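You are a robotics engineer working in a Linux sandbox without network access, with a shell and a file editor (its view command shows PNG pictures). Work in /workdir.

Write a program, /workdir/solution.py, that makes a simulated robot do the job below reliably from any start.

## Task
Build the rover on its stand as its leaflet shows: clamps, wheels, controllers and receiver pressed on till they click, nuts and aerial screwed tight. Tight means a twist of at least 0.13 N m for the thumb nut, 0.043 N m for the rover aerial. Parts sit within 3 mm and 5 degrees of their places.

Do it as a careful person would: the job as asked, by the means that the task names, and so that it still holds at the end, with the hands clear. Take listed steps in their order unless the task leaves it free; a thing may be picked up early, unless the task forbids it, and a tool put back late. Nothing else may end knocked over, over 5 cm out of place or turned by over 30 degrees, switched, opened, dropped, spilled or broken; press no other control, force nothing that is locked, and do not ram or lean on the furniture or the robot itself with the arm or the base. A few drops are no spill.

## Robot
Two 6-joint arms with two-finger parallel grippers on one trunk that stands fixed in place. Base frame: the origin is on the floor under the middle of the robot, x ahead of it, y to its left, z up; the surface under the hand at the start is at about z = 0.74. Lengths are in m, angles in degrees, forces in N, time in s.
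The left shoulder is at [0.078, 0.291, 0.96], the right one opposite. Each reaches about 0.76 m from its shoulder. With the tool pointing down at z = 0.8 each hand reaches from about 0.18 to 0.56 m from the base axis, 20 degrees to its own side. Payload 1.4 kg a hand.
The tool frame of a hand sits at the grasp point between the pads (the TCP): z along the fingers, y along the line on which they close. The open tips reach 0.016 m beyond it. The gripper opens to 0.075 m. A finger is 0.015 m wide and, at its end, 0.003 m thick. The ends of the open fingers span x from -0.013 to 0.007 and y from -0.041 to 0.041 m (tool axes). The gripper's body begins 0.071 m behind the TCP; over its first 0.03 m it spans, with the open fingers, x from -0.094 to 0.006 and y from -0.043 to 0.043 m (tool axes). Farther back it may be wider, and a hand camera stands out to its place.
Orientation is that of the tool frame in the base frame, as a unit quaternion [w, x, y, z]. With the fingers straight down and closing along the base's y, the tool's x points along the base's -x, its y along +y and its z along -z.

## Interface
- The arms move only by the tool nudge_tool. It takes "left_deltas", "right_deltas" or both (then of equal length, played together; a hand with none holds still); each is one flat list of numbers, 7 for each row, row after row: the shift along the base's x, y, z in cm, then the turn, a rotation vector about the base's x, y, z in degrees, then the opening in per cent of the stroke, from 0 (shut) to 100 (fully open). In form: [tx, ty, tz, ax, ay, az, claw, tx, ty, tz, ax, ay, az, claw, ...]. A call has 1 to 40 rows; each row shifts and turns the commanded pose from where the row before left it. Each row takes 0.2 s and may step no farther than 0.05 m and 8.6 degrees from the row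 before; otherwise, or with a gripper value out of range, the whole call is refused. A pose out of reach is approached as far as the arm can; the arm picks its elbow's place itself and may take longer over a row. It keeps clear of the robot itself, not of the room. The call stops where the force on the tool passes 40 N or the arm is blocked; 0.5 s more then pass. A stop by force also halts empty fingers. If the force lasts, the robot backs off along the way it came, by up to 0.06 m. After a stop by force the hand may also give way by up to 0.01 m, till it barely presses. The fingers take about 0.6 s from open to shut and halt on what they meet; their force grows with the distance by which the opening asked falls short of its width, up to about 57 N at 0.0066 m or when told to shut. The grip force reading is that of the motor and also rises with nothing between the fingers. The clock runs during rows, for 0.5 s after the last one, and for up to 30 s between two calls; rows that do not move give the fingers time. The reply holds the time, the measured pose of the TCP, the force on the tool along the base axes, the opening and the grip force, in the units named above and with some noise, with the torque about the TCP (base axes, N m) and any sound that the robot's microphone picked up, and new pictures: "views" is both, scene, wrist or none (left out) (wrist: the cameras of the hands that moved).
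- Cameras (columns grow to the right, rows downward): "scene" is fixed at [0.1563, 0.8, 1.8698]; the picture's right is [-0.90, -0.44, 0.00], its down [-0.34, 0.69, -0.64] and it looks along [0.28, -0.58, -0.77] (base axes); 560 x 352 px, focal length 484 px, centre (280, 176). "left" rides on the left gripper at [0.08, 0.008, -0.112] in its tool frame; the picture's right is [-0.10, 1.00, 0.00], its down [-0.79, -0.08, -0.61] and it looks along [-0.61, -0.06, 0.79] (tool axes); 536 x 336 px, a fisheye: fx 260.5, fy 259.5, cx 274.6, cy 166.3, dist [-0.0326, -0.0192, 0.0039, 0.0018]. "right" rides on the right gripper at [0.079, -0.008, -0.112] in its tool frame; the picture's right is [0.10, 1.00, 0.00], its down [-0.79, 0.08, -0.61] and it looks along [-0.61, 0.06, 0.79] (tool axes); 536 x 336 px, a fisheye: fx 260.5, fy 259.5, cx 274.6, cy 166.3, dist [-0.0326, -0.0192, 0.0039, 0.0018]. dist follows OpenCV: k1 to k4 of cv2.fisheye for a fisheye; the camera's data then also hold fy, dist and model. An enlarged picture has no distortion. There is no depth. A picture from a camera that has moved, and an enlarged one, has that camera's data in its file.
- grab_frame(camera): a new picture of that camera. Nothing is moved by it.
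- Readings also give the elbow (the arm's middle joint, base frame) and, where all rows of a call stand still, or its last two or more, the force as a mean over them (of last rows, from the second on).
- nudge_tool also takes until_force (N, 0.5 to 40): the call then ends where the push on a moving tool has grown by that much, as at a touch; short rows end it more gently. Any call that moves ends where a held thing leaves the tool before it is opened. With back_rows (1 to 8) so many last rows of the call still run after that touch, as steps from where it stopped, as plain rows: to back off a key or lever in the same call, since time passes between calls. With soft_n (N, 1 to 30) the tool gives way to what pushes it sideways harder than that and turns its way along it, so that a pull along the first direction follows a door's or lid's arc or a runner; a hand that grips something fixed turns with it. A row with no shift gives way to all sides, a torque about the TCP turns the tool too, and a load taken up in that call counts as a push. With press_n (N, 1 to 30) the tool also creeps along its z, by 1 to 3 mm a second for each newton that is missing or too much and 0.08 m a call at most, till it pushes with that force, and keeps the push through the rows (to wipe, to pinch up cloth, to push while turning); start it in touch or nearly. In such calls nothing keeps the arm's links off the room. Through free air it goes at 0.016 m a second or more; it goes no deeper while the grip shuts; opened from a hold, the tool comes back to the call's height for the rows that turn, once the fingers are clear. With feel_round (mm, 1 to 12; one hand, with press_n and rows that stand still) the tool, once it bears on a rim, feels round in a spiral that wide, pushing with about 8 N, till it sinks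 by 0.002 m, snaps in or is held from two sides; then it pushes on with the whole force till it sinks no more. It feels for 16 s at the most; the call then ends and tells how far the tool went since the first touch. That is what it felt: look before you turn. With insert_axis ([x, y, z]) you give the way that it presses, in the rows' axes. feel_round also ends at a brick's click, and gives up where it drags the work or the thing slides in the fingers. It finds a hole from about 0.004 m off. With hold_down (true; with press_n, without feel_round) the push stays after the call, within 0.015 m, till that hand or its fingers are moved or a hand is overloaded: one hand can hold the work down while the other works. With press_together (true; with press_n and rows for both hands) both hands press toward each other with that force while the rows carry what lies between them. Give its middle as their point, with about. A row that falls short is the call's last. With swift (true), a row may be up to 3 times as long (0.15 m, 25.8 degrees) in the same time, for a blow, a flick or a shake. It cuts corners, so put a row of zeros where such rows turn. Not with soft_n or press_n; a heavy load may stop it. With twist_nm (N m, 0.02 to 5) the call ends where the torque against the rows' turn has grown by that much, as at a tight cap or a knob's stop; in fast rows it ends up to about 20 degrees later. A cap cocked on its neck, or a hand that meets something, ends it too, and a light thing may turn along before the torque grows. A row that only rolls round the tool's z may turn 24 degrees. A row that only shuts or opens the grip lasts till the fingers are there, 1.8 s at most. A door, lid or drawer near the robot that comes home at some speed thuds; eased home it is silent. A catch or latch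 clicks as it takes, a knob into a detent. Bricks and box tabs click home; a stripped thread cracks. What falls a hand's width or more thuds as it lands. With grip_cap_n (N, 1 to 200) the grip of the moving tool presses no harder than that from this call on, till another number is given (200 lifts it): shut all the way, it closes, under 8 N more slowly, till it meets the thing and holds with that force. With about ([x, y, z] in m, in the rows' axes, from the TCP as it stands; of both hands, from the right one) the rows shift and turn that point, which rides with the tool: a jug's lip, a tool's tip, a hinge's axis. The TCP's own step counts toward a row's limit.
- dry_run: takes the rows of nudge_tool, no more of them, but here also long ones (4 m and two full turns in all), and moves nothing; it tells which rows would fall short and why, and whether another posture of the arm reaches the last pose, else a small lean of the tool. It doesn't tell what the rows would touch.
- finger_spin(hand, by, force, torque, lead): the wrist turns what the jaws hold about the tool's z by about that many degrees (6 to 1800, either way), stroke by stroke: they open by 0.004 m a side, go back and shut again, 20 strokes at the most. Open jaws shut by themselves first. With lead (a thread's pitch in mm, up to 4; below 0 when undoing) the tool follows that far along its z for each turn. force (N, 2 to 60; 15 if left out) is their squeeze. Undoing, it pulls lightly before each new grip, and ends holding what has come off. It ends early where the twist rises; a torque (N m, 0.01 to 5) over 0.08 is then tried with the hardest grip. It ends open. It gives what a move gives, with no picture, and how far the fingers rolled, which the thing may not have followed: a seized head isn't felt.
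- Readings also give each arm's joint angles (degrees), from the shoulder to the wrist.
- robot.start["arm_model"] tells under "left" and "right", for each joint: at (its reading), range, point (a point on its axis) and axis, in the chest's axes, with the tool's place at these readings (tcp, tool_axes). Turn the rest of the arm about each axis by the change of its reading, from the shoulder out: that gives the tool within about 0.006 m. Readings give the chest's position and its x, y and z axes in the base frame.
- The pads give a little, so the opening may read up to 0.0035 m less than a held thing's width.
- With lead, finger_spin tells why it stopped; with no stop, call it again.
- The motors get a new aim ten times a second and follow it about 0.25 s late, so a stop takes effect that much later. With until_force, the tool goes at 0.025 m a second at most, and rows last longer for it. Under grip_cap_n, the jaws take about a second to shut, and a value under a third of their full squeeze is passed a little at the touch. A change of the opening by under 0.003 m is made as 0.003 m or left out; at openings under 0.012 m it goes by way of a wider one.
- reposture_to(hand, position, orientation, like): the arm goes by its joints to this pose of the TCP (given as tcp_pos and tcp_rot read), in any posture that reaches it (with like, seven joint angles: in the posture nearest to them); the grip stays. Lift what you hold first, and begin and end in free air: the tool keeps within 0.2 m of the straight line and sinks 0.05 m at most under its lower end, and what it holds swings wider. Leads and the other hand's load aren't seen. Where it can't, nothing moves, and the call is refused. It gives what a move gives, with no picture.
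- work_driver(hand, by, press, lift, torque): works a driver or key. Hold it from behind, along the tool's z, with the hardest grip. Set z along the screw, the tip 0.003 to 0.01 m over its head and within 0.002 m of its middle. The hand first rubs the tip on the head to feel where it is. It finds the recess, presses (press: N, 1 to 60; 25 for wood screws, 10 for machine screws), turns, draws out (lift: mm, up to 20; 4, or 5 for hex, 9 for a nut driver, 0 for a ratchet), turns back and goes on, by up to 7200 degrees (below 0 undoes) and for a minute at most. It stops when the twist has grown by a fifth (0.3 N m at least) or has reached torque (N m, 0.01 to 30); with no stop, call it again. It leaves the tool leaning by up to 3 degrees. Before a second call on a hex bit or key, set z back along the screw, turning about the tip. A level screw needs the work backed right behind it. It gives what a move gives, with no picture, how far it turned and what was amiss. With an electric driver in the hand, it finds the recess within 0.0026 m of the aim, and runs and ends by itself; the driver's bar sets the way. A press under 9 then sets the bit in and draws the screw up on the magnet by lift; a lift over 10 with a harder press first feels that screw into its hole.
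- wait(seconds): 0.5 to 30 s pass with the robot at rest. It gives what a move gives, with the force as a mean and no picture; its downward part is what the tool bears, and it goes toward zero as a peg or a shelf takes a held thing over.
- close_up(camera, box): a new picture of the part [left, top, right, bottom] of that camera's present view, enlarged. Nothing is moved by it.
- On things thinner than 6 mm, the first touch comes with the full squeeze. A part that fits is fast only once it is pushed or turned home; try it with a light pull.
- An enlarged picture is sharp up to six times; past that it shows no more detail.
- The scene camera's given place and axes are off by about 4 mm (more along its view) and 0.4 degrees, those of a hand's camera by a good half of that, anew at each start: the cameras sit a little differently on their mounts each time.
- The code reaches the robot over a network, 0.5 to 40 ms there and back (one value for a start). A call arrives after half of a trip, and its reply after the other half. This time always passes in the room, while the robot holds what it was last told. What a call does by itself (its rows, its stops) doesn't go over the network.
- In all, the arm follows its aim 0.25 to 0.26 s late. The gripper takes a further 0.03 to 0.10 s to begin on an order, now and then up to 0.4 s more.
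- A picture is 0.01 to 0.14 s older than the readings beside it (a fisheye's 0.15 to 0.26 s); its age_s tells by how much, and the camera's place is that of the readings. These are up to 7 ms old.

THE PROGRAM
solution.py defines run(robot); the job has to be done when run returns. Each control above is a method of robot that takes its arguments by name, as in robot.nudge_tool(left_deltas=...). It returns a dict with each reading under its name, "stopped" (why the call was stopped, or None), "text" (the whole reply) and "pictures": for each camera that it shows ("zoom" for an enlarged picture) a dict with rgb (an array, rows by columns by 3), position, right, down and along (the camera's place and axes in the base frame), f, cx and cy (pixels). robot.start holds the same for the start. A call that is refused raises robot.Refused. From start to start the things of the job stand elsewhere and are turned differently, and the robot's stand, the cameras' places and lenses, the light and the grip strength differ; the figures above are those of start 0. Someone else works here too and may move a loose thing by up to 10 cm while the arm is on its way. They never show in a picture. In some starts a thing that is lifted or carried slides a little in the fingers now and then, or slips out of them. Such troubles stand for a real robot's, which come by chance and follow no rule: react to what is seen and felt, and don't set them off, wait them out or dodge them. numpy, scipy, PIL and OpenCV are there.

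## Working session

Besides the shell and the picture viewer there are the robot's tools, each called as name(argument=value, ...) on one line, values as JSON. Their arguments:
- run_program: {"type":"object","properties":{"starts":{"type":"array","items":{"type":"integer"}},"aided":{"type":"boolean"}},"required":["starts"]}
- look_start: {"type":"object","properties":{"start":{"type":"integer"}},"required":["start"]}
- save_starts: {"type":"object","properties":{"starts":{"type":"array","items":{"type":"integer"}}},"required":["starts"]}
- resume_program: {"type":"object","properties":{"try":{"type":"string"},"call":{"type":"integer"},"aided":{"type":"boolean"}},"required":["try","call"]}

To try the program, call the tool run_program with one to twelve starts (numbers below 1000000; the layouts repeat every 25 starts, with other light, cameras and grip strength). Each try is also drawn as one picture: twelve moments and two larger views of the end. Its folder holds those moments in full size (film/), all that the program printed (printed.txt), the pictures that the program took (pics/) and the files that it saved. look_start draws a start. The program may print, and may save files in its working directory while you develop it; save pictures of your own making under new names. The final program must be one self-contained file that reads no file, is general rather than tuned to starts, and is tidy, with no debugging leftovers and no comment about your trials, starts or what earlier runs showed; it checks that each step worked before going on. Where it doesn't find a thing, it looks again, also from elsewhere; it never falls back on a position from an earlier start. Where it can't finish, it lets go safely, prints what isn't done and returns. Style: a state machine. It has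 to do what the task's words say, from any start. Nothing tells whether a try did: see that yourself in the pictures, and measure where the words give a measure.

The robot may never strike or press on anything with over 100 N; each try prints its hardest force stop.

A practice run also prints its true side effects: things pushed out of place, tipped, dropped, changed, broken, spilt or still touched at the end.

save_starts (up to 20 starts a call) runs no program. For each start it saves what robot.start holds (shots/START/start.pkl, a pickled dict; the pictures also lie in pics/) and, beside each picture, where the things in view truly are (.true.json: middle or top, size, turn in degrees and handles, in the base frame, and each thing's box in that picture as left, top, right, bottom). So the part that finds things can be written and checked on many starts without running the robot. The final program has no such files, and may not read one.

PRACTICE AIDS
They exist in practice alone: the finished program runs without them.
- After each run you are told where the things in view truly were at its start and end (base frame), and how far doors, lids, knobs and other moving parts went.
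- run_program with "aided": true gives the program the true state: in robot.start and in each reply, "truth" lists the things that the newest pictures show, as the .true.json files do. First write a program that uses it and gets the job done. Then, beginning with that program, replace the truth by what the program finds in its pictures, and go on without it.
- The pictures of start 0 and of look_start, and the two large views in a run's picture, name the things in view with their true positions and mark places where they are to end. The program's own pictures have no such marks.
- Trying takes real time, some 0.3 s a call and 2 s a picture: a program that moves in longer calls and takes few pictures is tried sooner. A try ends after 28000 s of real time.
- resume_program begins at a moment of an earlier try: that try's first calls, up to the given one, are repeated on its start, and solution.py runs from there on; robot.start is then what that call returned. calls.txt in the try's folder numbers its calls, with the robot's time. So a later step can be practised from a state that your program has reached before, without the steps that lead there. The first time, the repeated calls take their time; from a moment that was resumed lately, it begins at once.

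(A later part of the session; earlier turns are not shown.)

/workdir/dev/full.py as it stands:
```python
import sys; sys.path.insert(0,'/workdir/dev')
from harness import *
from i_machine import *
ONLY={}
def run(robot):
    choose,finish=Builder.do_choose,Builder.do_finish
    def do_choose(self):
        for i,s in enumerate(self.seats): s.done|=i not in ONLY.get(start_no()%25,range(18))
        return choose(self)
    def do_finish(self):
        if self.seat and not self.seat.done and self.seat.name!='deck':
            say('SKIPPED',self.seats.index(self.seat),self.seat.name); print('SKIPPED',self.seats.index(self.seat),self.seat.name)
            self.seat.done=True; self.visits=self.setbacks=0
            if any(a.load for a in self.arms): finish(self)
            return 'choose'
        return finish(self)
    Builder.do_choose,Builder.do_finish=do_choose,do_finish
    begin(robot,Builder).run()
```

```bash
cd /workdir; cp dev/full.py solution.py; wc -l src/*.py; cat src/h_skills.py
```

```text
   179 src/a_geometry.py
   129 src/b_models.py
   283 src/c_vision.py
   287 src/d_arms.py
   174 src/e_world.py
   347 src/f_plan.py
   309 src/g_job.py
   503 src/h_skills.py
   218 src/i_machine.py
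  2429 total
from g_job import *  #dev


# ---------------------------------------------------------------- handling parts

SQUEEZE = {'aerial': 25, 'nut': 25}
LIGHT_GRIP = 10
FENCED = ('battery', 'controller', 'receiver')
ALIKE_BOTH_WAYS = ('clamp', 'deck', 'receiver')
ROUND = ('wheel', 'nut', 'aerial')


def size_of(thing):
    return np.linalg.norm(SURFACES[thing.name], axis=1).max()


class Fitting:
    """The moves that bring a held part into its seat: goal is its pose there, way the side from which it comes."""

    def __init__(self, arm, seat, goal, base):
        self.arm, self.seat, self.thing, self.goal = arm, seat, arm.load, goal
        self.in_base, self.way = inv(base) @ goal, base[:3, :3] @ seat.way
        self.pecks, self.offset, self.sighted = 0, np.zeros(3), False

    def sight_line(self):
        """The direction across the way in along which the camera looks, and so tells places worst."""
        ray = (self.goal - self.arm.pose @ self.arm.mount)[:3, 3]
        ray -= self.way * (ray @ self.way)
        return ray / np.linalg.norm(ray)

    def entered(self):
        return -5 * MM < self.height() < self.seat.inside

    def part(self, height):
        return nudged(self.goal @ shift(z=np.interp(height / MM, *self.seat.sway)), height * self.way + self.offset)

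    def tool(self, height):
        return self.part(height) @ inv(self.thing.local)

    def height(self):
        return (self.thing.pose - self.goal)[:3, 3] @ self.way

    def aside(self):
        return (self.thing.pose - self.part(self.height()))[:3, 3]

    def hover(self, height):
        self.arm.line(self.tool(height), 0.004, 0)
        self.arm.settle(self.tool(height), 0.7 + 1.5 * np.abs(self.way), self.thing.local)

    def push(self, force, inward=0.0):
        """Pushes the part toward its seat, and back along its own axis."""
        self.arm.lean_on(self.arm.pose, -force * self.way - inward * self.goal[:3, 2], self.thing.pose[:3, 3], still=0)

    def advance(self):
        """Moves the part in until it is home or stuck. A motor that rests on the wall is slid off it."""
        while self.height() > MM:
            target = max(self.height() - 7 * MM, -2.5 * MM)
            self.arm.follow([self.tool(h) for h in np.linspace(self.height(), target, 5)[1:]], 0)
            say('     advance', self.height() / MM, self.aside() / MM)  #dev
            on_wall = self.seat.name == 'motor' and abs(self.height() / MM - WALL_TOP) < 2.7
            for force in ((0.7, 2.5), (2.5, 1.5)) if on_wall else ((3,),):
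                if self.height() > target + 3.5 * MM:
                    self.push(*force)
                    say('     pushed ', force, self.height() / MM, self.aside() / MM)  #dev
            if self.height() > target + 3.5 * MM:
                return

    def peck(self, tries):
        """Sets the part in. Where it meets a rim, it is lifted and set down anew, ever farther round the aim."""
        for _ in range(tries):
            line = self.sight_line()
            axes = np.array([1.6 * line, 0.7 * np.cross(self.way, line)])
            self.offset = np.clip(0.35 * (self.pecks - 1), 0, 2.5) * MM * rz(137 * self.pecks)[:2, 0] @ axes
            self.pecks += 1
            self.hover(min(self.height(), self.seat.rim) + 3.5 * MM)
            self.advance()
            if self.height() < self.seat.inside:
                return
            self.arm.allow_for(-self.aside())

    def tip_in(self, corner):
        """Dips one corner of a flat-bottomed part into its fence, pushes it into the fence's corner and lays it flat."""
        arm, rim, size = self.arm, self.seat.rim, self.thing.solids[0].corners[:, :2].max(0)
        point, slopes, outward = np.r_[size * corner, 0], np.degrees(2 * MM / size) * corner, np.r_[corner, 0]

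        def tool(share, inset, height):
            tilted = pose(rx(-share * slopes[1]) @ ry(share * slopes[0]), point - inset * outward + UP * height)
            return self.goal @ tilted @ pose(None, -point) @ inv(self.thing.local)

        arm.line(nudged(arm.pose, UP * max(rim + 2 * MM - self.height(), 0)), still=0)
        arm.line(tool(1, 1.8 * MM, rim + 2 * MM), 0.005, 0)
        arm.settle(tool(1, 1.8 * MM, rim + 2 * MM), (1, 1, 1.3), self.thing.local @ pose(None, point))
        arm.line(tool(1, 1.8 * MM, rim - 3.5 * MM), 0.002, 0)
        say('     dipped', move(inv(self.goal) @ self.thing.pose, point) / MM - point / MM)  #dev
        sideways, at = self.goal[:3, :3] @ outward * 1.3, move(self.goal, point)
        arm.lean_on(tool(1, 0, rim - 3 * MM), sideways, at, steps=3, still=0)
        say('     cornered', move(inv(self.goal) @ self.thing.pose, point) / MM - point / MM)  #dev
        arm.send([arm.pushing(tool(k, 0, rim - 3 * MM), sideways - 2.5 * (1 - k) * UP, at) for k in np.linspace(0.85, 0, 6)])
        say('     flat', six_numbers(inv(self.goal) @ self.thing.pose))  #dev
        arm.send([arm.pushing(self.tool(0), 0.5 * sideways - 3.5 * UP, self.goal[:3, 3], twist)
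                  for twist in (0.2, 0.2, -0.2, -0.2, 0)])
        say('     twisted', six_numbers(inv(self.goal) @ self.thing.pose))  #dev

    def corners(self):
        """The part's corners, those farthest from the hand first."""
        toward = (self.goal[:3, :3].T @ self.arm.pose[:3, 2])[:2]
        return sorted(np.array([(1, 1), (1, -1), (-1, 1), (-1, -1)]), key=lambda corner: -corner @ toward)

    def caught(self):
        """Whether a threaded part sits over its stud: leaned on from two sides, it stays where it is."""
        start, line, places = self.arm.pose, self.sight_line(), []
        for side in (1, -1):
            self.arm.lean_on(start, 2 * side * line - UP, self.thing.pose[:3, 3], steps=4, still=0)
            places.append(self.thing.pose[:3, 3])
        middle = nudged(start, np.mean(places, axis=0) - move(start @ self.thing.local, np.zeros(3)))
        self.arm.lean_on(middle, -UP, self.thing.pose[:3, 3], still=0)
        say('     caught', (places[0] - places[1]) / MM, self.height() / MM, self.aside() / MM)  #dev
        return abs((places[0] - places[1]) @ line) < 5 * MM

    def start_thread(self):
        """Gives a threaded part its first clockwise turn, with a light grip; tells whether it then sits on its stud."""
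        arm = self.arm
        if not self.caught():
            return False
        arm.popped = False
        arm.open_to(0, 1, grip_cap_n=LIGHT_GRIP)
        axis, start = pose(None, self.thing.pose[:3, 3]), arm.pose
        arm.follow([nudged(axis @ pose(rz(-a)) @ inv(axis) @ start, -2.5 * MM * UP) for a in range(5, FIRST_TURN + 1, 5)])
        if arm.popped and not self.caught():
            arm.open_to(0, 1, grip_cap_n=SQUEEZE[self.thing.name])
            return False
        return True


class Handler(Workbench):
    """Takes parts, lays them down, fits and fastens them."""

    def sight(self, thing, view, guess, covariance, tries=30):
        """A thing's pose as a view shows it near a guess, and how sure that is."""
        others, guess = self.bodies(view, thing), inv(view.pose) @ guess
        fit = locate(view, thing.solids, guess, covariance, others, tries)
        trace(thing.name, view, fit, thing.solids, others, guess, likelihood(view, thing.solids, fit, others))  #dev
        spin = heading((inv(guess) @ fit.pose)[:, 0]) if thing.name in ROUND else 0
        return view.pose @ fit.pose @ pose(rz(-spin)), likelihood(view, thing.solids, fit, others)

    def resting(self, thing):
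        """How a loose thing should lie, going by where it was last seen, and how far it may differ from that."""
        M, rest, far = thing.pose, thing.rest, thing.spread
        racks = [t for t in self.things if t.name == 'rack' and t not in (thing, thing.home)]
        under = [move(inv(t.pose) @ M, SURFACES[thing.name])[:, :2] / MM - (53, 0) for t in racks]
        if rest is None or any((np.abs(p) < (86, 48)).all(1).any() for p in under):
            return M, doubt([2, 2, far / 2 + 1, far, far, 2.5], level(M))
        M = pose(rz(heading((M @ inv(rest))[:, 0])), (*M[:2, 3], TABLE + rest[2, 3])) @ pose(rest[:3, :3])
        height = 0.7 + 3 * np.linalg.norm((M - self.chassis.pose)[:3, 3])
        return M, doubt([0.4, 0.4, far / 2 + 1, far, far, height], level(M))

    def refresh(self, thing, view, least=0.36):
        """Takes a loose thing's pose from a view; tells whether it was found there."""
        if thing.name == 'aerial' and thing.home and self.refresh(thing.home, view):
            thing.put(thing.home.pose @ thing.rest)
            thing.spread = 1.0
        guess, covariance = self.resting(thing)
        misread = view.arm.calibration.doubt(view, guess)
        M, sure = self.sight(thing, view, guess, misread + covariance)
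        if sure < 0.55 and thing.name in GRIPS:
            askew = self.sight(thing, view, guess, misread + doubt([7, 7, 12, 10, 10, 3], level(guess)), 70)
            M, sure = askew if askew[1] > max(sure + 0.15, 0.6) else (M, sure)
        if thing.name in ALIKE_BOTH_WAYS and thing.spread > 3:
            middle = move(M, thing.solids[0].centre)
            turned = pose(rz(180), middle) @ pose(None, -middle) @ M
            other = self.sight(thing, view, turned, doubt([1, 1, 2, 2, 2, 1.5], level(turned)), 8)
            M, sure = max((M, sure), other, key=lambda seen: seen[1])
        if sure < (0.5 if thing.name == 'wheel' else least):
            return False
        for t in self.things:
            if t.home is thing and t.spread > 4:
                t.put(M @ inv(thing.pose) @ t.pose)
        thing.put(M)
        thing.spread = 2.0
        return True

    def in_sight(self, arm, M, thing):
        return self.openness(arm, M, move(thing.pose, SURFACES[thing.name][::9]), thing)

    def inspect(self, thing, carry=None):
        """Looks at a part and its neighbours, if it can from the side that the hand will come from; tells whether it is there."""
        stances = []
        if carry:
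            M = nudged(carry.take.tool, -0.09 * carry.take.tool[:3, 2])
            M[2, 3] += max(0, TABLE + HEADROOM - move(M, hand_shape(STROKE)[2])[:, 2].min())
            usable = carry.arm.room(M) > 2 and carry.arm.strain(M, 90) < 1 and self.in_sight(carry.arm, M, thing) > 0.6
            stances = [(carry.arm, M)] if usable else []
        for arm, M in (stances + self.viewpoints(move(thing.pose, SURFACES[thing.name][::9]), thing))[:2]:
            arm.claw = 100.0
            self.travel(arm, M, 2)
            view = arm.look(thing.pose[:3, 3], 0.11)
            for t in self.things:
                if t.parent is None and t not in (self.chassis, thing) and t.spread > 4 \
                        and view.inside(view.pixel(move(inv(view.pose), t.pose[:3, 3])), 30):
                    self.refresh(t, view, 0.5)
            if self.refresh(thing, view):
                return True
        return False

    def last_look(self, arm, thing):
        """Looks at a part from just before it, unless something hides it; tells whether it is still there."""
        return self.in_sight(arm, arm.pose, thing) < 0.45 or self.refresh(thing, arm.look(thing.pose[:3, 3], size_of(thing) + 0.02))

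    def take(self, arm, hold):
        """Picks a part up; tells whether it was still there."""
        thing, way = hold.thing, way_out(hold.tool)
        tool_in_part, likeness = inv(thing.pose) @ hold.tool, inv(thing.pose) @ hold.part
        arm.claw = 100 * hold.opening / STROKE
        arm.tried.append(hold.tool)
        above = nudged(hold.tool, HOVER * way)
        if np.abs(gap(arm.pose, above)[:3]).max() > 25 or np.abs(gap(arm.pose, above)[3:5]).max() > 90:
            self.travel(arm, above, 0)
        else:
            arm.line(nudged(above, UP * 0.01), 0.025, 0)
        arm.line(nudged(hold.tool, 0.7 * HOVER * way), still=2)
        if not self.last_look(arm, thing):
            return False
        self.pinch(arm, hold, thing.pose @ tool_in_part, thing.pose @ likeness, way)
        arm.line(nudged(arm.pose, UP * 0.015), 0.005, 0)
        arm.line(nudged(arm.pose, UP * 0.03), still=2)
        self.feel_load(arm.look(thing.pose[:3, 3], size_of(thing) + 0.01))
        return True

    def pinch(self, arm, hold, tool, part, way):
        """Comes along a way to the pose tool and shuts on the part, which the fingers then set straight."""
        thing = hold.thing
        arm.follow([nudged(tool, k * HOVER * way) for k in (0.55, 0.55, 0.4, 0.25, 0.1, 0)], 0)
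        arm.settle(tool, (1.2, 1.2, 1.3), tries=4)
        arm.open_to(0, 4, grip_cap_n=SQUEEZE.get(thing.name, 200))
        say('   grip', arm.width / MM, 'for', hold.width / MM, gap(tool, arm.pose))  #dev
        if not -3 * MM < arm.width - hold.width < 4 * MM:
            thing.spread = 5.0
            raise Trouble(f'the fingers missed the {thing.name}')
        miss = six_numbers(inv(tool) @ arm.pose) * (0, 1, 0, 1, 0, 1)
        thing.put(arm.pose @ inv(tool @ small_pose(miss)) @ part, arm)
        arm.load, thing.gripped = thing, thing.local

    def feel_load(self, view):
        """Takes from a hand's view how its part sits in the fingers: as it was gripped, unless it has plainly slid."""
        arm, thing = view.arm, view.arm.load
        at, pitch = inv(thing.gripped) @ pose(None, PAD), 1 if thing.name in THREADS else 3
        best = self.sight(thing, view, arm.pose @ thing.gripped, doubt([0.7, pitch, 0.7, 1, 0.5, 1], at), 15)
        for sigmas, tries, below, gain in (([1.2, 6, 1.2, 2.5, 0.7, 2.5], 20, 0.85, 0.04), ([2, 10, 2, 4, 1, 4], 50, 0.45, 0.06)):
            if best[1] < below:
                slid = self.sight(thing, view, thing.pose, doubt(sigmas, at), tries)
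                far = np.linalg.norm(gap(thing.pose @ at, slid[0] @ at)[3:]) > 2.5 * sigmas[3]
                if slid[1] > max(best[1] + gain + 0.15 * far, 0.36):
                    best, thing.gripped = slid, inv(arm.pose) @ slid[0]
        if best[1] > 0.28:
            thing.put(best[0], arm)

    def draw_back(self, arm, opening):
        """Eases off, opens the fingers and takes them away."""
        start = arm.pose
        arm.line(start, still=0)
        arm.open_to(opening, 2)
        arm.follow([nudged(start, d * MM * way_out(start)) for d in (3, 7, 12, 20, 32, 45)], 2)

    def let_go(self, arm, opening, parent=None):
        arm.load.put(arm.load.pose, parent)
        arm.load = None
        self.draw_back(arm, opening)

    def lay_down(self, arm, hold):
        thing = arm.load
        self.travel(arm, nudged(hold.part @ inv(thing.local), UP * 0.04), 2)
        self.feel_load(arm.look(thing.pose[:3, 3], size_of(thing) + 0.01))
        tool = hold.part @ inv(thing.local)
        for _ in range(4):
            arm.line(nudged(tool, UP * 0.015), still=0)
            arm.settle(nudged(tool, UP * 0.015), (1, 1, 3), thing.local, tries=3 if thing.home else 0)
            arm.line(nudged(tool, -UP * 3 * MM), 0.005)
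            if gap(tool, arm.pose)[5] < 4:
                break
        self.let_go(arm, hold.opening)
        thing.spread = 4.0

    def drag(self, thing):
        """Drags a part that no grip can reach to a nearer or freer place."""
        plan = best_drag(self.arms, thing, self.points(thing), self.later_points(thing))
        if plan is None:
            raise Trouble(f'the {thing.name} is out of reach')
        (arm, path, force), before = plan, thing.pose
        arm.claw = 0.0
        self.travel(arm, nudged(path[0], UP * 0.028), 2)
        self.last_look(arm, thing)
        path = nudged(path, (thing.pose - before)[:3, 3])
        start, ahead = path[0], move(path[-1], PAD) - move(path[0], PAD)
        above, ahead = nudged(start, UP * (4 if force else 11) * MM), ahead / np.linalg.norm(ahead)
        arm.tried.append(start)
        arm.line(above, 0.008, 0)
        arm.settle(above, (1.5, 1.5, 2))
        arm.line(start, 0.003, 0)
        arm.lean_on(start, -force * UP, move(start, PAD), still=0)
        arm.send([arm.pushing(M, max(force, 0.7) * (0.7 * ahead - UP), move(M, PAD)) for M in path[1:]], 1)
        say('   dragged', force, gap(path[-1], arm.pose), gap(start, path[-1])[3:])  #dev
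        thing.put(nudged(thing.pose, (move(arm.pose, PAD) - move(start, PAD)) * (1, 1, 0)))
        arm.lean_on(arm.pose, np.zeros(3), move(arm.pose, PAD), still=0)
        arm.line(nudged(arm.pose, UP * 0.03 - 0.005 * ahead), 0.006)

    # ------------------------------------------------------------ fitting and fastening

    def sight_base(self, seat, view):
        """The pose of the thing that a seat is on, as a view shows it, or None."""
        base, chassis = self.base_of(seat), self.sight_chassis(view)
        if chassis is None or base is self.chassis:
            return chassis
        M, sure = self.sight(base, view, chassis @ base.local, doubt([0.15, 0.15, 0.3, 0.4, 0.4, 0.3]), 3)
        return M if sure > 0.35 else chassis @ base.local

    def correction(self, seat, arm):
        """The motion from where a seat is taken to be to where the arm's camera shows it."""
        base = self.base_of(seat).pose
        seen = self.sight_base(seat, arm.look((base @ seat.home)[:3, 3], 0.1))
        return np.eye(4) if seen is None else seen @ inv(base)

    def aim(self, fitting, radius):
        """Looks at the held part and its seat together."""
        arm = fitting.arm
        view = arm.look(fitting.goal[:3, 3] + fitting.seat.rim * fitting.way, radius)
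        self.feel_load(view)
        base = self.sight_base(fitting.seat, view)
        if base is not None:
            fitting.goal, fitting.sighted = base @ fitting.in_base, True
        tool = fitting.goal @ inv(fitting.thing.local)
        say('   aim', fitting.height() / MM, fitting.aside() / MM, 'room', arm.room(tool), clearance(tool, arm.width + MM, self.points()) / MM)  #dev
        if fitting.height() > fitting.seat.inside and (arm.room(tool, LOW[2]) < -4 or clearance(tool, arm.width + MM, self.points()) < -2 * MM):
            raise Trouble(f'the {fitting.thing.name} sits badly in the fingers')

    def secure(self, fitting, radius):
        """Makes sure of a part that seems to have entered its seat, before the fingers leave it; tells whether it has."""
        arm, finish = fitting.arm, fitting.seat.finish
        if finish == 'click':
            arm.press(arm.pose, -fitting.way, fitting.thing.pose[:3, 3])
        if finish == 'screw' and not fitting.start_thread():
            arm.line(nudged(arm.pose, UP * (fitting.seat.rim + 0.004 - fitting.height())), 0.004, 2)
        elif finish != 'click' or arm.clicked:
            return True
        self.aim(fitting, radius)
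        return False

    def insert(self, fitting):
        """Brings the held part before its seat and sets it in."""
        arm, seat, radius = fitting.arm, fitting.seat, 0.025 + size_of(fitting.thing)
        arm.tried.append(fitting.tool(0))
        self.travel(arm, nudged(fitting.tool(seat.rim + 0.012), 0.02 * UP), 2)
        self.aim(fitting, 0.11)
        arm.line(fitting.tool(seat.rim + 0.006), 0.008, 2)
        self.aim(fitting, radius)
        if not fitting.sighted:
            raise Trouble(f'the seat of the {seat.name} cannot be seen')
        for attempt in range(6):
            if seat.name in FENCED and attempt % 3 < 2:
                fitting.tip_in(fitting.corners()[attempt % 3])
            else:
                fitting.peck(3)
            fitting.push(1)
            arm.send([], 1)
            self.aim(fitting, radius)
            if arm.clicked or fitting.entered() and (self.secure(fitting, radius) or attempt > 2 and seat.finish == 'click'):
                return
        raise Trouble(f'the {seat.name} does not go into its seat')

    def misfit(self, seat, arm):
        """Looks at a part in its seat. Returns how proud it stands (mm), how far aside (mm) and how far it leans; or None.
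        One view tells distance poorly, so the part is first looked for on the line along which it went in."""
        thing, base = seat.thing, self.base_of(seat)
        view = arm.look(thing.pose[:3, 3], 0.03 + size_of(thing))
        seen = self.sight_base(seat, view)
        if seen is None:
            return None
        guess = seen @ inv(base.pose) @ thing.pose
        home = min(seen @ seat.home @ likenesses(thing.name), key=lambda M: np.abs(M - guess).sum())
        in_line = nudged(home, seen[:3, :3] @ seat.way * max((inv(seen) @ guess - seat.home)[:3, 3] @ seat.way, 0) / 2)
        lean = 1 if seat.fast else 3
        M, sure = self.sight(thing, view, in_line, doubt([lean, lean, lean, *(0.6 + 3 * np.abs(seat.way))], level(in_line)), 16)
        for sigmas, tries in (([3, 3, 2, 1.5, 1.5, 2.5], 20), ([8, 8, 8, 5, 5, 5], 60)):
            if sure < 0.6:
                other = self.sight(thing, view, guess, doubt(sigmas, level(guess)), tries)
                M, sure = other if other[1] > sure + 0.08 else (M, sure)
        if sure < 0.35:
            return None
        M = inv(seen) @ M
        thing.put(base.pose @ M, self.chassis)
        off, lean = (M - seat.home)[:3, 3] / MM, np.degrees(np.arccos(min(M[:3, 2] @ seat.home[:3, 2], 1)))
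        say('   MISFIT', seat.name, off, lean, sure)  #dev
        return off @ seat.way, np.linalg.norm(np.cross(off, seat.way)), lean

    def second_look(self, seat):
        """The misfit of a part as it shows from higher up, or None."""
        for arm, M in self.viewpoints(move(seat.thing.pose, SURFACES[seat.name][::9]), seat.thing)[:4]:
            self.travel(arm, M, 2)
            misfit = self.misfit(seat, arm)
            if misfit:
                return misfit
        return None

    def squeeze(self, seat):
        """Presses a wheel home by shutting the fingers on it and the wall behind it; returns the arm that did it."""
        thing, base = seat.thing, self.chassis.pose
        proud = np.clip((inv(base) @ thing.pose - seat.home)[:3, 3] @ seat.way, MM, seat.rim)
        thing.put(base @ nudged(seat.home, proud * seat.way), self.chassis)
        hub = seat.home[:3, 3] + (proud + 10 * MM) * seat.way
        arm, tool, opening = next(vices(self.arms, base, hub, self.points()), (None,) * 3)
        if arm is None:
            return self.poke(seat, PRESSES)
        arm.tried.append(tool)
        arm.claw, arm.clicked = 100 * (opening + 4 * MM) / STROKE, False
        self.travel(arm, nudged(tool, HOVER * way_out(tool)), 2)
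        tool = self.correction(seat, arm) @ tool
        arm.follow([nudged(tool, d * MM * way_out(tool)) for d in (40, 32, 24)], 0)
        arm.claw = 100 * (opening + MM) / STROKE
        arm.line(nudged(tool, 0.019 * way_out(tool)), still=0)
        arm.settle(nudged(tool, 0.019 * way_out(tool)), (1.2, 2, 3))
        arm.follow([nudged(tool, d * MM * way_out(tool)) for d in (15, 10, 5, 0)], 0)
        arm.settle(tool, (1.5, 2.5, 1.5), tries=4)
        say('   vice', gap(tool, arm.pose), opening / MM, arm.width / MM, turn_vector(tool[:3, :3] @ np.diag([-1, 1, -1.0])))  #dev
        if gap(tool, arm.pose)[5] < 5.5:
            arm.open_to(opening - 0.02, 6, grip_cap_n=200)
        say('   squeezed', gap(tool, arm.pose), arm.width / MM, arm.clicked)  #dev
        self.draw_back(arm, opening + MM)
        return arm

    def poke(self, seat, forces):
        """Presses a part home with the shut fingers; returns the arm that did it."""
        thing, base = seat.thing, self.base_of(seat).pose
        way, home = base[:3, :3] @ seat.way, base @ seat.home
        point = home[:3, 3] + way * (move(pose(home[:3, :3]), SURFACES[thing.name]) @ way).max()
        proud = max((thing.pose - home)[:3, 3] @ way, 0)
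        arm, tool = next(pokes(self.arms, point, -way, self.points(thing), min(max(forces), 26)), (None, None))
        if arm is None:
            raise Trouble(f'there is no room to press on the {thing.name}')
        arm.tried.append(tool)
        arm.claw, arm.clicked = 0.0, False
        self.travel(arm, nudged(tool, way * (proud + 0.015) + UP * 0.02), 2)
        seen = self.correction(seat, arm)
        tool, point = seen @ tool, move(seen, point)
        arm.line(nudged(tool, way * (proud + 0.004)), 0.006, 0)
        arm.settle(nudged(tool, way * (proud + 0.004)), (1.5, 1.5, 1.5))
        arm.line(tool, 0.003, 0)
        arm.press(tool, -way, point, forces)
        arm.line(nudged(tool, way * 0.015), 0.004, 0)
        arm.claw = 70.0
        arm.line(nudged(tool, way * 0.02 + UP * 0.025), still=2)
        thing.put(home, self.chassis)
        return arm

    def stroke(self, arm, path, width, grip, **options):
        """Grips a threaded part, turns it along a path of tool poses and goes back with open fingers. Returns the
        share of the path that it got through and why it was stopped, if it was; or None if the hand has strayed."""
        if arm.rows > MOST_ROWS:
            arm.restate_aim()
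        arm.settle(path[0], (1.5, 1.5, 1.8), tries=2)
        arm.open_to(0, 1, grip_cap_n=grip)
        held = abs(arm.width - width) < 3 * MM
        at = gap(path[0], arm.pose)  #dev
        stopped = arm.send(arm.led([nudged(M, -UP * (2 + grip / 15) * MM) for M in path[1:]]), **options) if held else None
        k = int(np.argmin([abs(gap(arm.pose, M)[2]) for M in path]))
        say('   stroke grip', grip, 'w', arm.width / MM, 'at', at[3:], 'end', k, len(path), gap(path[k], arm.pose), 'T', arm.torque, stopped)  #dev
        arm.open_to(width + 0.008, 1)
        if not held or np.abs(gap(path[k], arm.pose)[3:]).max() > 9:
            return None
        arm.follow(path[k::-1], 0)
        return k / (len(path) - 1), stopped

    def screw(self, seat):
        """Runs a threaded part down with a light grip, and tightens it with one that slips before the thread strips.
        A hand that strays comes anew, for a shorter arc. Returns the arm, and whether the part resisted twice running."""
        thread, base, width = THREADS[seat.name], self.base_of(seat).pose, GRIPS[seat.name][0].width
        arm, arc = best_arc(self.arms, Station(seat.name, base @ seat.home, self.points(seat.thing), UP))
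        if len(arc) < 3:
            raise Trouble(f'there is no room to turn the {seat.name}')
        rise = UP * thread.pitch * MM / 360
        left, resisted = np.clip((seat.thing.pose - base @ seat.home)[2, 3], 0, thread.length * MM) / rise[2], 0
        for attempt in range(4):
            trim = min(attempt, (len(arc) - 3) // 2)
            arm.claw = 100 * (width + 0.008) / STROKE
            self.travel(arm, nudged(arc[trim], max(left, 0) * rise + 0.035 * way_out(arc[trim])), 2)
            tools = self.correction(seat, arm) @ arc[trim:len(arc) - trim]
            path = np.array([tools[0]] + [M for A, B in zip(tools, tools[1:]) for M in steps_between(A, B, 1, 8)])
            arm.line(nudged(path[0], max(left, 0) * rise + 0.01 * way_out(path[0])), 0.008, 0)
            arm.settle(nudged(path[0], max(left, 0) * rise + 0.01 * way_out(path[0])), (2, 2, 3))
            arm.line(nudged(path[0], max(left, 0) * rise), 0.005, 0)
            say('   ARC', arm.hand, len(tools), np.degrees(np.arccos(-tools[0][2, 2])), left * rise[2] / MM, arm.joints(tools)[:, 2].min())  #dev
            while left > -900 and resisted < 2:
                options = {'twist_nm': 1.15 * thread.tight} if left <= 400 else {}
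                turned = self.stroke(arm, nudged(path, max(left, 0) * rise), width, thread.grip if options else LIGHT_GRIP, **options)
                if not turned:
                    break
                share, stopped = turned
                resisted = resisted + 1 if options and stopped and 'left the tool' not in stopped else 0
                left -= max(share * 15 * (len(tools) - 1), 15)
                say('     left', left)  #dev
            arm.follow([nudged(arm.pose, d * MM * way_out(arm.pose)) for d in (5, 12, 20, 32, 45)], 2)
            if turned:
                break
        seat.thing.put(base @ nudged(seat.home, max(left, 0) * rise * (resisted < 2)), self.chassis)
        return arm, resisted == 2
```

```bash
cd /workdir; cat src/i_machine.py; cat dev/full.py; cat dev/ed.py
```

```text
from h_skills import *  #dev


# ---------------------------------------------------------------- the state machine

MOST_STATES_A_STEP = 60
MOST_SETBACKS_A_STEP = 8
MOST_FASTENINGS = 4


class Builder(Handler):
    """Each state is a method that does one stage of the work and returns the name of the next state."""

    def __init__(self, robot):
        super().__init__(robot)
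        self.state, self.ready, self.visits, self.tidied = 'survey', False, 0, []
        self.seat = self.carry = self.fitting = self.watcher = self.chosen = self.last_seen = None
        self.fastenings = self.searches = self.setbacks = 0

    def run(self):
        while self.state != 'end':
            self.visits += 1
            if self.visits > MOST_STATES_A_STEP or self.setbacks > MOST_SETBACKS_A_STEP:
                self.state = 'finish'
            say('STATE', self.state, self.seat and self.seats.index(self.seat), self.seat and self.seat.name); checkpoint(self, self.state)  #dev
            try:
                self.state = getattr(self, 'do_' + self.state)()
            except (Trouble, self.robot.Refused) as trouble:
                say('TROUBLE', trouble)  #dev
                print(f'Setback: {trouble}')
                self.setbacks += 1
                self.state = 'end' if self.state == 'finish' else 'recover'
        undone = [seat.name for seat in self.seats if not seat.done]
        print('Not done: ' + ', '.join(undone) if undone else 'The rover is built.')

    def forget(self, thing):
        """Has a part looked for anew, along with the rack or holder that it stood in."""
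        gone = [t for t in self.things if t is thing or thing.home and t.parent is None and thing.home in (t, t.home)]
        self.things = [t for t in self.things if t not in gone]
        self.last_seen, self.chosen = thing.pose[:3, 3], None
        return 'search'

    def do_survey(self):
        self.look_from_above()
        if not self.frame:
            self.look_from_above()
        return 'calibrate' if self.frame else 'finish'

    def do_calibrate(self):
        for arm in self.arms:
            if len(arm.calibration.sights) < 4 and self.calibrate(arm) < 4 and self.calibrate(arm) < 2:
                return 'finish'
        self.sweep(KINDS)
        self.ready = True
        return 'tidy'

    def do_tidy(self):
        """While the chassis is bare, parts are dragged clear that could not be reached later."""
        self.visits = self.searches = self.setbacks = 0
        parts = [t for t in self.things if t.name in GRIPS and t.rest is not None and not t.home]
        for thing in sorted(parts, key=lambda t: stretch(t.pose[:3, 3])):
            if self.tidied.count(thing.name) < 8 and self.awkward(thing):
                self.tidied.append(thing.name)
                self.chosen = thing
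                return 'drag'
        return 'choose'

    def do_choose(self):
        self.seat = next((seat for seat in self.seats if not seat.done), None)
        self.visits = self.fastenings = self.searches = self.setbacks = 0
        self.chosen = None
        for arm in self.arms:
            arm.tried = []
        return 'plan' if self.seat else 'finish'

    def do_search(self):
        names = [self.seat.name] if self.seat else self.missing()
        if self.last_seen is not None:
            self.look_round(self.last_seen)
        self.last_seen, self.searches = None, self.searches + 1
        if self.searches % 2 == 0:
            self.sweep(names)
        if {*names, *CONTENTS} & set(self.missing()):
            self.look_from_above()
        self.sweep(names)
        return 'plan' if not self.seat or self.loose(self.seat.name) else 'finish'

    def do_plan(self):
        if not self.seat:
            return 'tidy'
        parts = self.loose(self.seat.name)
        if not parts:
            return 'search'
        this_side = [t for t in parts if (t.pose - self.chassis.pose)[1, 3] * self.seat.way[1] > 0]
        choices = [[self.chosen] if self.chosen else [], this_side, parts]
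        self.carry = next(filter(None, (self.route(choice, self.seat) for choice in choices if choice)), None)
        if not self.carry:
            self.chosen = min(parts, key=lambda t: stretch(t.pose[:3, 3]))
            lying = all(t.rest is not None and not t.home for t in parts)
            return 'drag' if lying and any(target.can_take(self.arms) for target in self.targets(self.seat)) else 'finish'
        thing, inspected = self.carry.take.thing, self.carry.take.thing is self.chosen
        say('   ROUTE', self.carry.arm.hand, self.carry.take.width / MM, 'staged' if self.carry.staged else '', self.carry.cost, thing.pose[:3, 3] / MM)  #dev
        self.chosen = thing
        return 'take' if inspected and thing.spread < 3 else 'inspect'

    def do_inspect(self):
        return 'plan' if self.inspect(self.chosen, self.carry) else self.forget(self.chosen)

    def do_drag(self):
        if self.chosen.spread > 3:
            return 'plan' if self.inspect(self.chosen) else self.forget(self.chosen)
        self.drag(self.chosen)
        return self.forget(self.chosen)

    def do_take(self):
        if not self.take(self.carry.arm, self.carry.take):
            return self.forget(self.chosen)
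        return 'stage' if self.carry.staged else 'fit'

    def do_stage(self):
        self.lay_down(self.carry.arm, self.carry.leave)
        self.chosen.home, self.chosen.rest = None, KINDS[self.chosen.name].rests[0]
        return 'plan'

    def do_fit(self):
        arm, seat = self.carry.arm, self.seat
        self.fitting = fitting = Fitting(arm, seat, self.carry.leave.part, self.base_of(seat).pose)
        arm.clicked = False
        self.insert(fitting)
        if seat.name == 'wheel':
            arm.sag = arm.sag * (1, 0, 1) - MM * fitting.way
        seat.thing, seat.fast, self.watcher, self.fitting = arm.load, arm.clicked or seat.finish == 'rest', arm, None
        arm.tried = []
        self.let_go(arm, self.carry.leave.opening, self.chassis)
        return 'check'

    def do_check(self):
        seat, thing = self.seat, self.seat.thing
        misfit = self.misfit(seat, self.watcher)
        if not misfit or misfit[1] > 3.5 or self.fastenings and not seat.fast:
            misfit = self.second_look(seat) or misfit
        if not misfit and not (seat.fast and seat.finish != 'rest'):
            seat.thing = None
            return self.forget(thing)
        proud, aside, lean = misfit or (0, 0, 0)
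        spent = self.fastenings == MOST_FASTENINGS
        slack = 1.8 if spent or seat.finish != 'rest' else 1
        if (seat.fast or spent) and abs(proud) < 2.4 * slack and aside < 2.6 * slack and lean < 4.5 * slack:
            return 'accept'
        if proud < 18 and aside < (4.5 if seat.finish == 'screw' else 10) and not spent:
            return 'fasten'
        if seat.fast and seat.finish != 'rest':
            return 'finish'
        thing.put(thing.pose)
        thing.home, thing.rest, seat.thing, self.chosen, self.fastenings = None, None, None, thing, 0
        return 'plan'

    def do_accept(self):
        seat = self.seat
        if not seat.fast:
            print(f'The {seat.name} is in its place, but it was not felt or heard to go home.')
        seat.thing.put(self.base_of(seat).pose @ seat.home, self.chassis)
        seat.done = True
        self.frame += [seat.thing] if seat.name == 'deck' else []
        return 'choose'

    def do_fasten(self):
        seat = self.seat
        self.fastenings += 1
        if seat.finish == 'screw':
            self.watcher, seat.fast = self.screw(seat)
        elif seat.finish == 'squeeze' and self.fastenings != 3:
            self.watcher = self.squeeze(seat)
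        else:
            self.watcher = self.poke(seat, (2, 4) if seat.finish == 'rest' else PRESSES)
        seat.fast |= seat.finish != 'screw' and self.watcher.clicked
        return 'check'

    def do_recover(self):
        """Frees the hands: a part that is still held goes back to where it was taken, or to its staging place."""
        if not self.ready:
            return 'survey'
        arm, fitting, self.fitting = self.carry and self.carry.arm, self.fitting, None
        if arm and arm.load:
            thing = arm.load
            arm.send([], 3)
            if arm.width < 0.55 * self.carry.take.width:
                thing.put(thing.pose)
                arm.load, thing.home = None, None
                self.back_off()
                return self.forget(thing)
            if fitting and fitting.height() < self.seat.rim + 0.004:
                arm.line(nudged(arm.pose, fitting.way * (self.seat.rim + 0.006 - fitting.height())), 0.005)
            if self.carry.staged:
                return 'stage'
            self.lay_down(arm, self.carry.take)
        else:
            self.back_off()
        return 'check' if self.seat and self.seat.thing else 'plan'

    def back_off(self):
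        for arm in self.arms:
            if arm.pose[2, 3] < TABLE + 0.12 and not arm.load:
                arm.open_to(min(arm.width + 0.008, STROKE))
                arm.line(nudged(arm.pose, HOVER * way_out(arm.pose)), 0.008, 2)

    def do_finish(self):
        for arm in self.arms:
            if arm.load:
                self.lay_down(arm, self.carry.leave if self.carry.staged else self.carry.take)
        self.back_off()
        for arm in self.arms:
            self.park(arm)
        return 'end'


def run(robot):
    Builder(robot).run()
import sys; sys.path.insert(0,'/workdir/dev')
from harness import *
from i_machine import *
ONLY={}
def run(robot):
    choose,finish=Builder.do_choose,Builder.do_finish
    def do_choose(self):
        for i,s in enumerate(self.seats): s.done|=i not in ONLY.get(start_no()%25,range(18))
        return choose(self)
    def do_finish(self):
        if self.seat and not self.seat.done and self.seat.name!='deck':
            say('SKIPPED',self.seats.index(self.seat),self.seat.name); print('SKIPPED',self.seats.index(self.seat),self.seat.name)
            self.seat.done=True; self.visits=self.setbacks=0
            if any(a.load for a in self.arms): finish(self)
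            return 'choose'
        return finish(self)
    Builder.do_choose,Builder.do_finish=do_choose,do_finish
    begin(robot,Builder).run()
def edit(p,*pairs):
    p='/workdir/src/'+p; s=open(p).read()
    for a,b in pairs:
        if isinstance(a,tuple):
            i=s.index(a[0]); j=s.index(a[1],i) if a[1] else len(s); s=s[:i]+b+s[j:]
        else:
            assert s.count(a)==1,(s.count(a),a); s=s.replace(a,b)
    open(p,'w').write(s)
```

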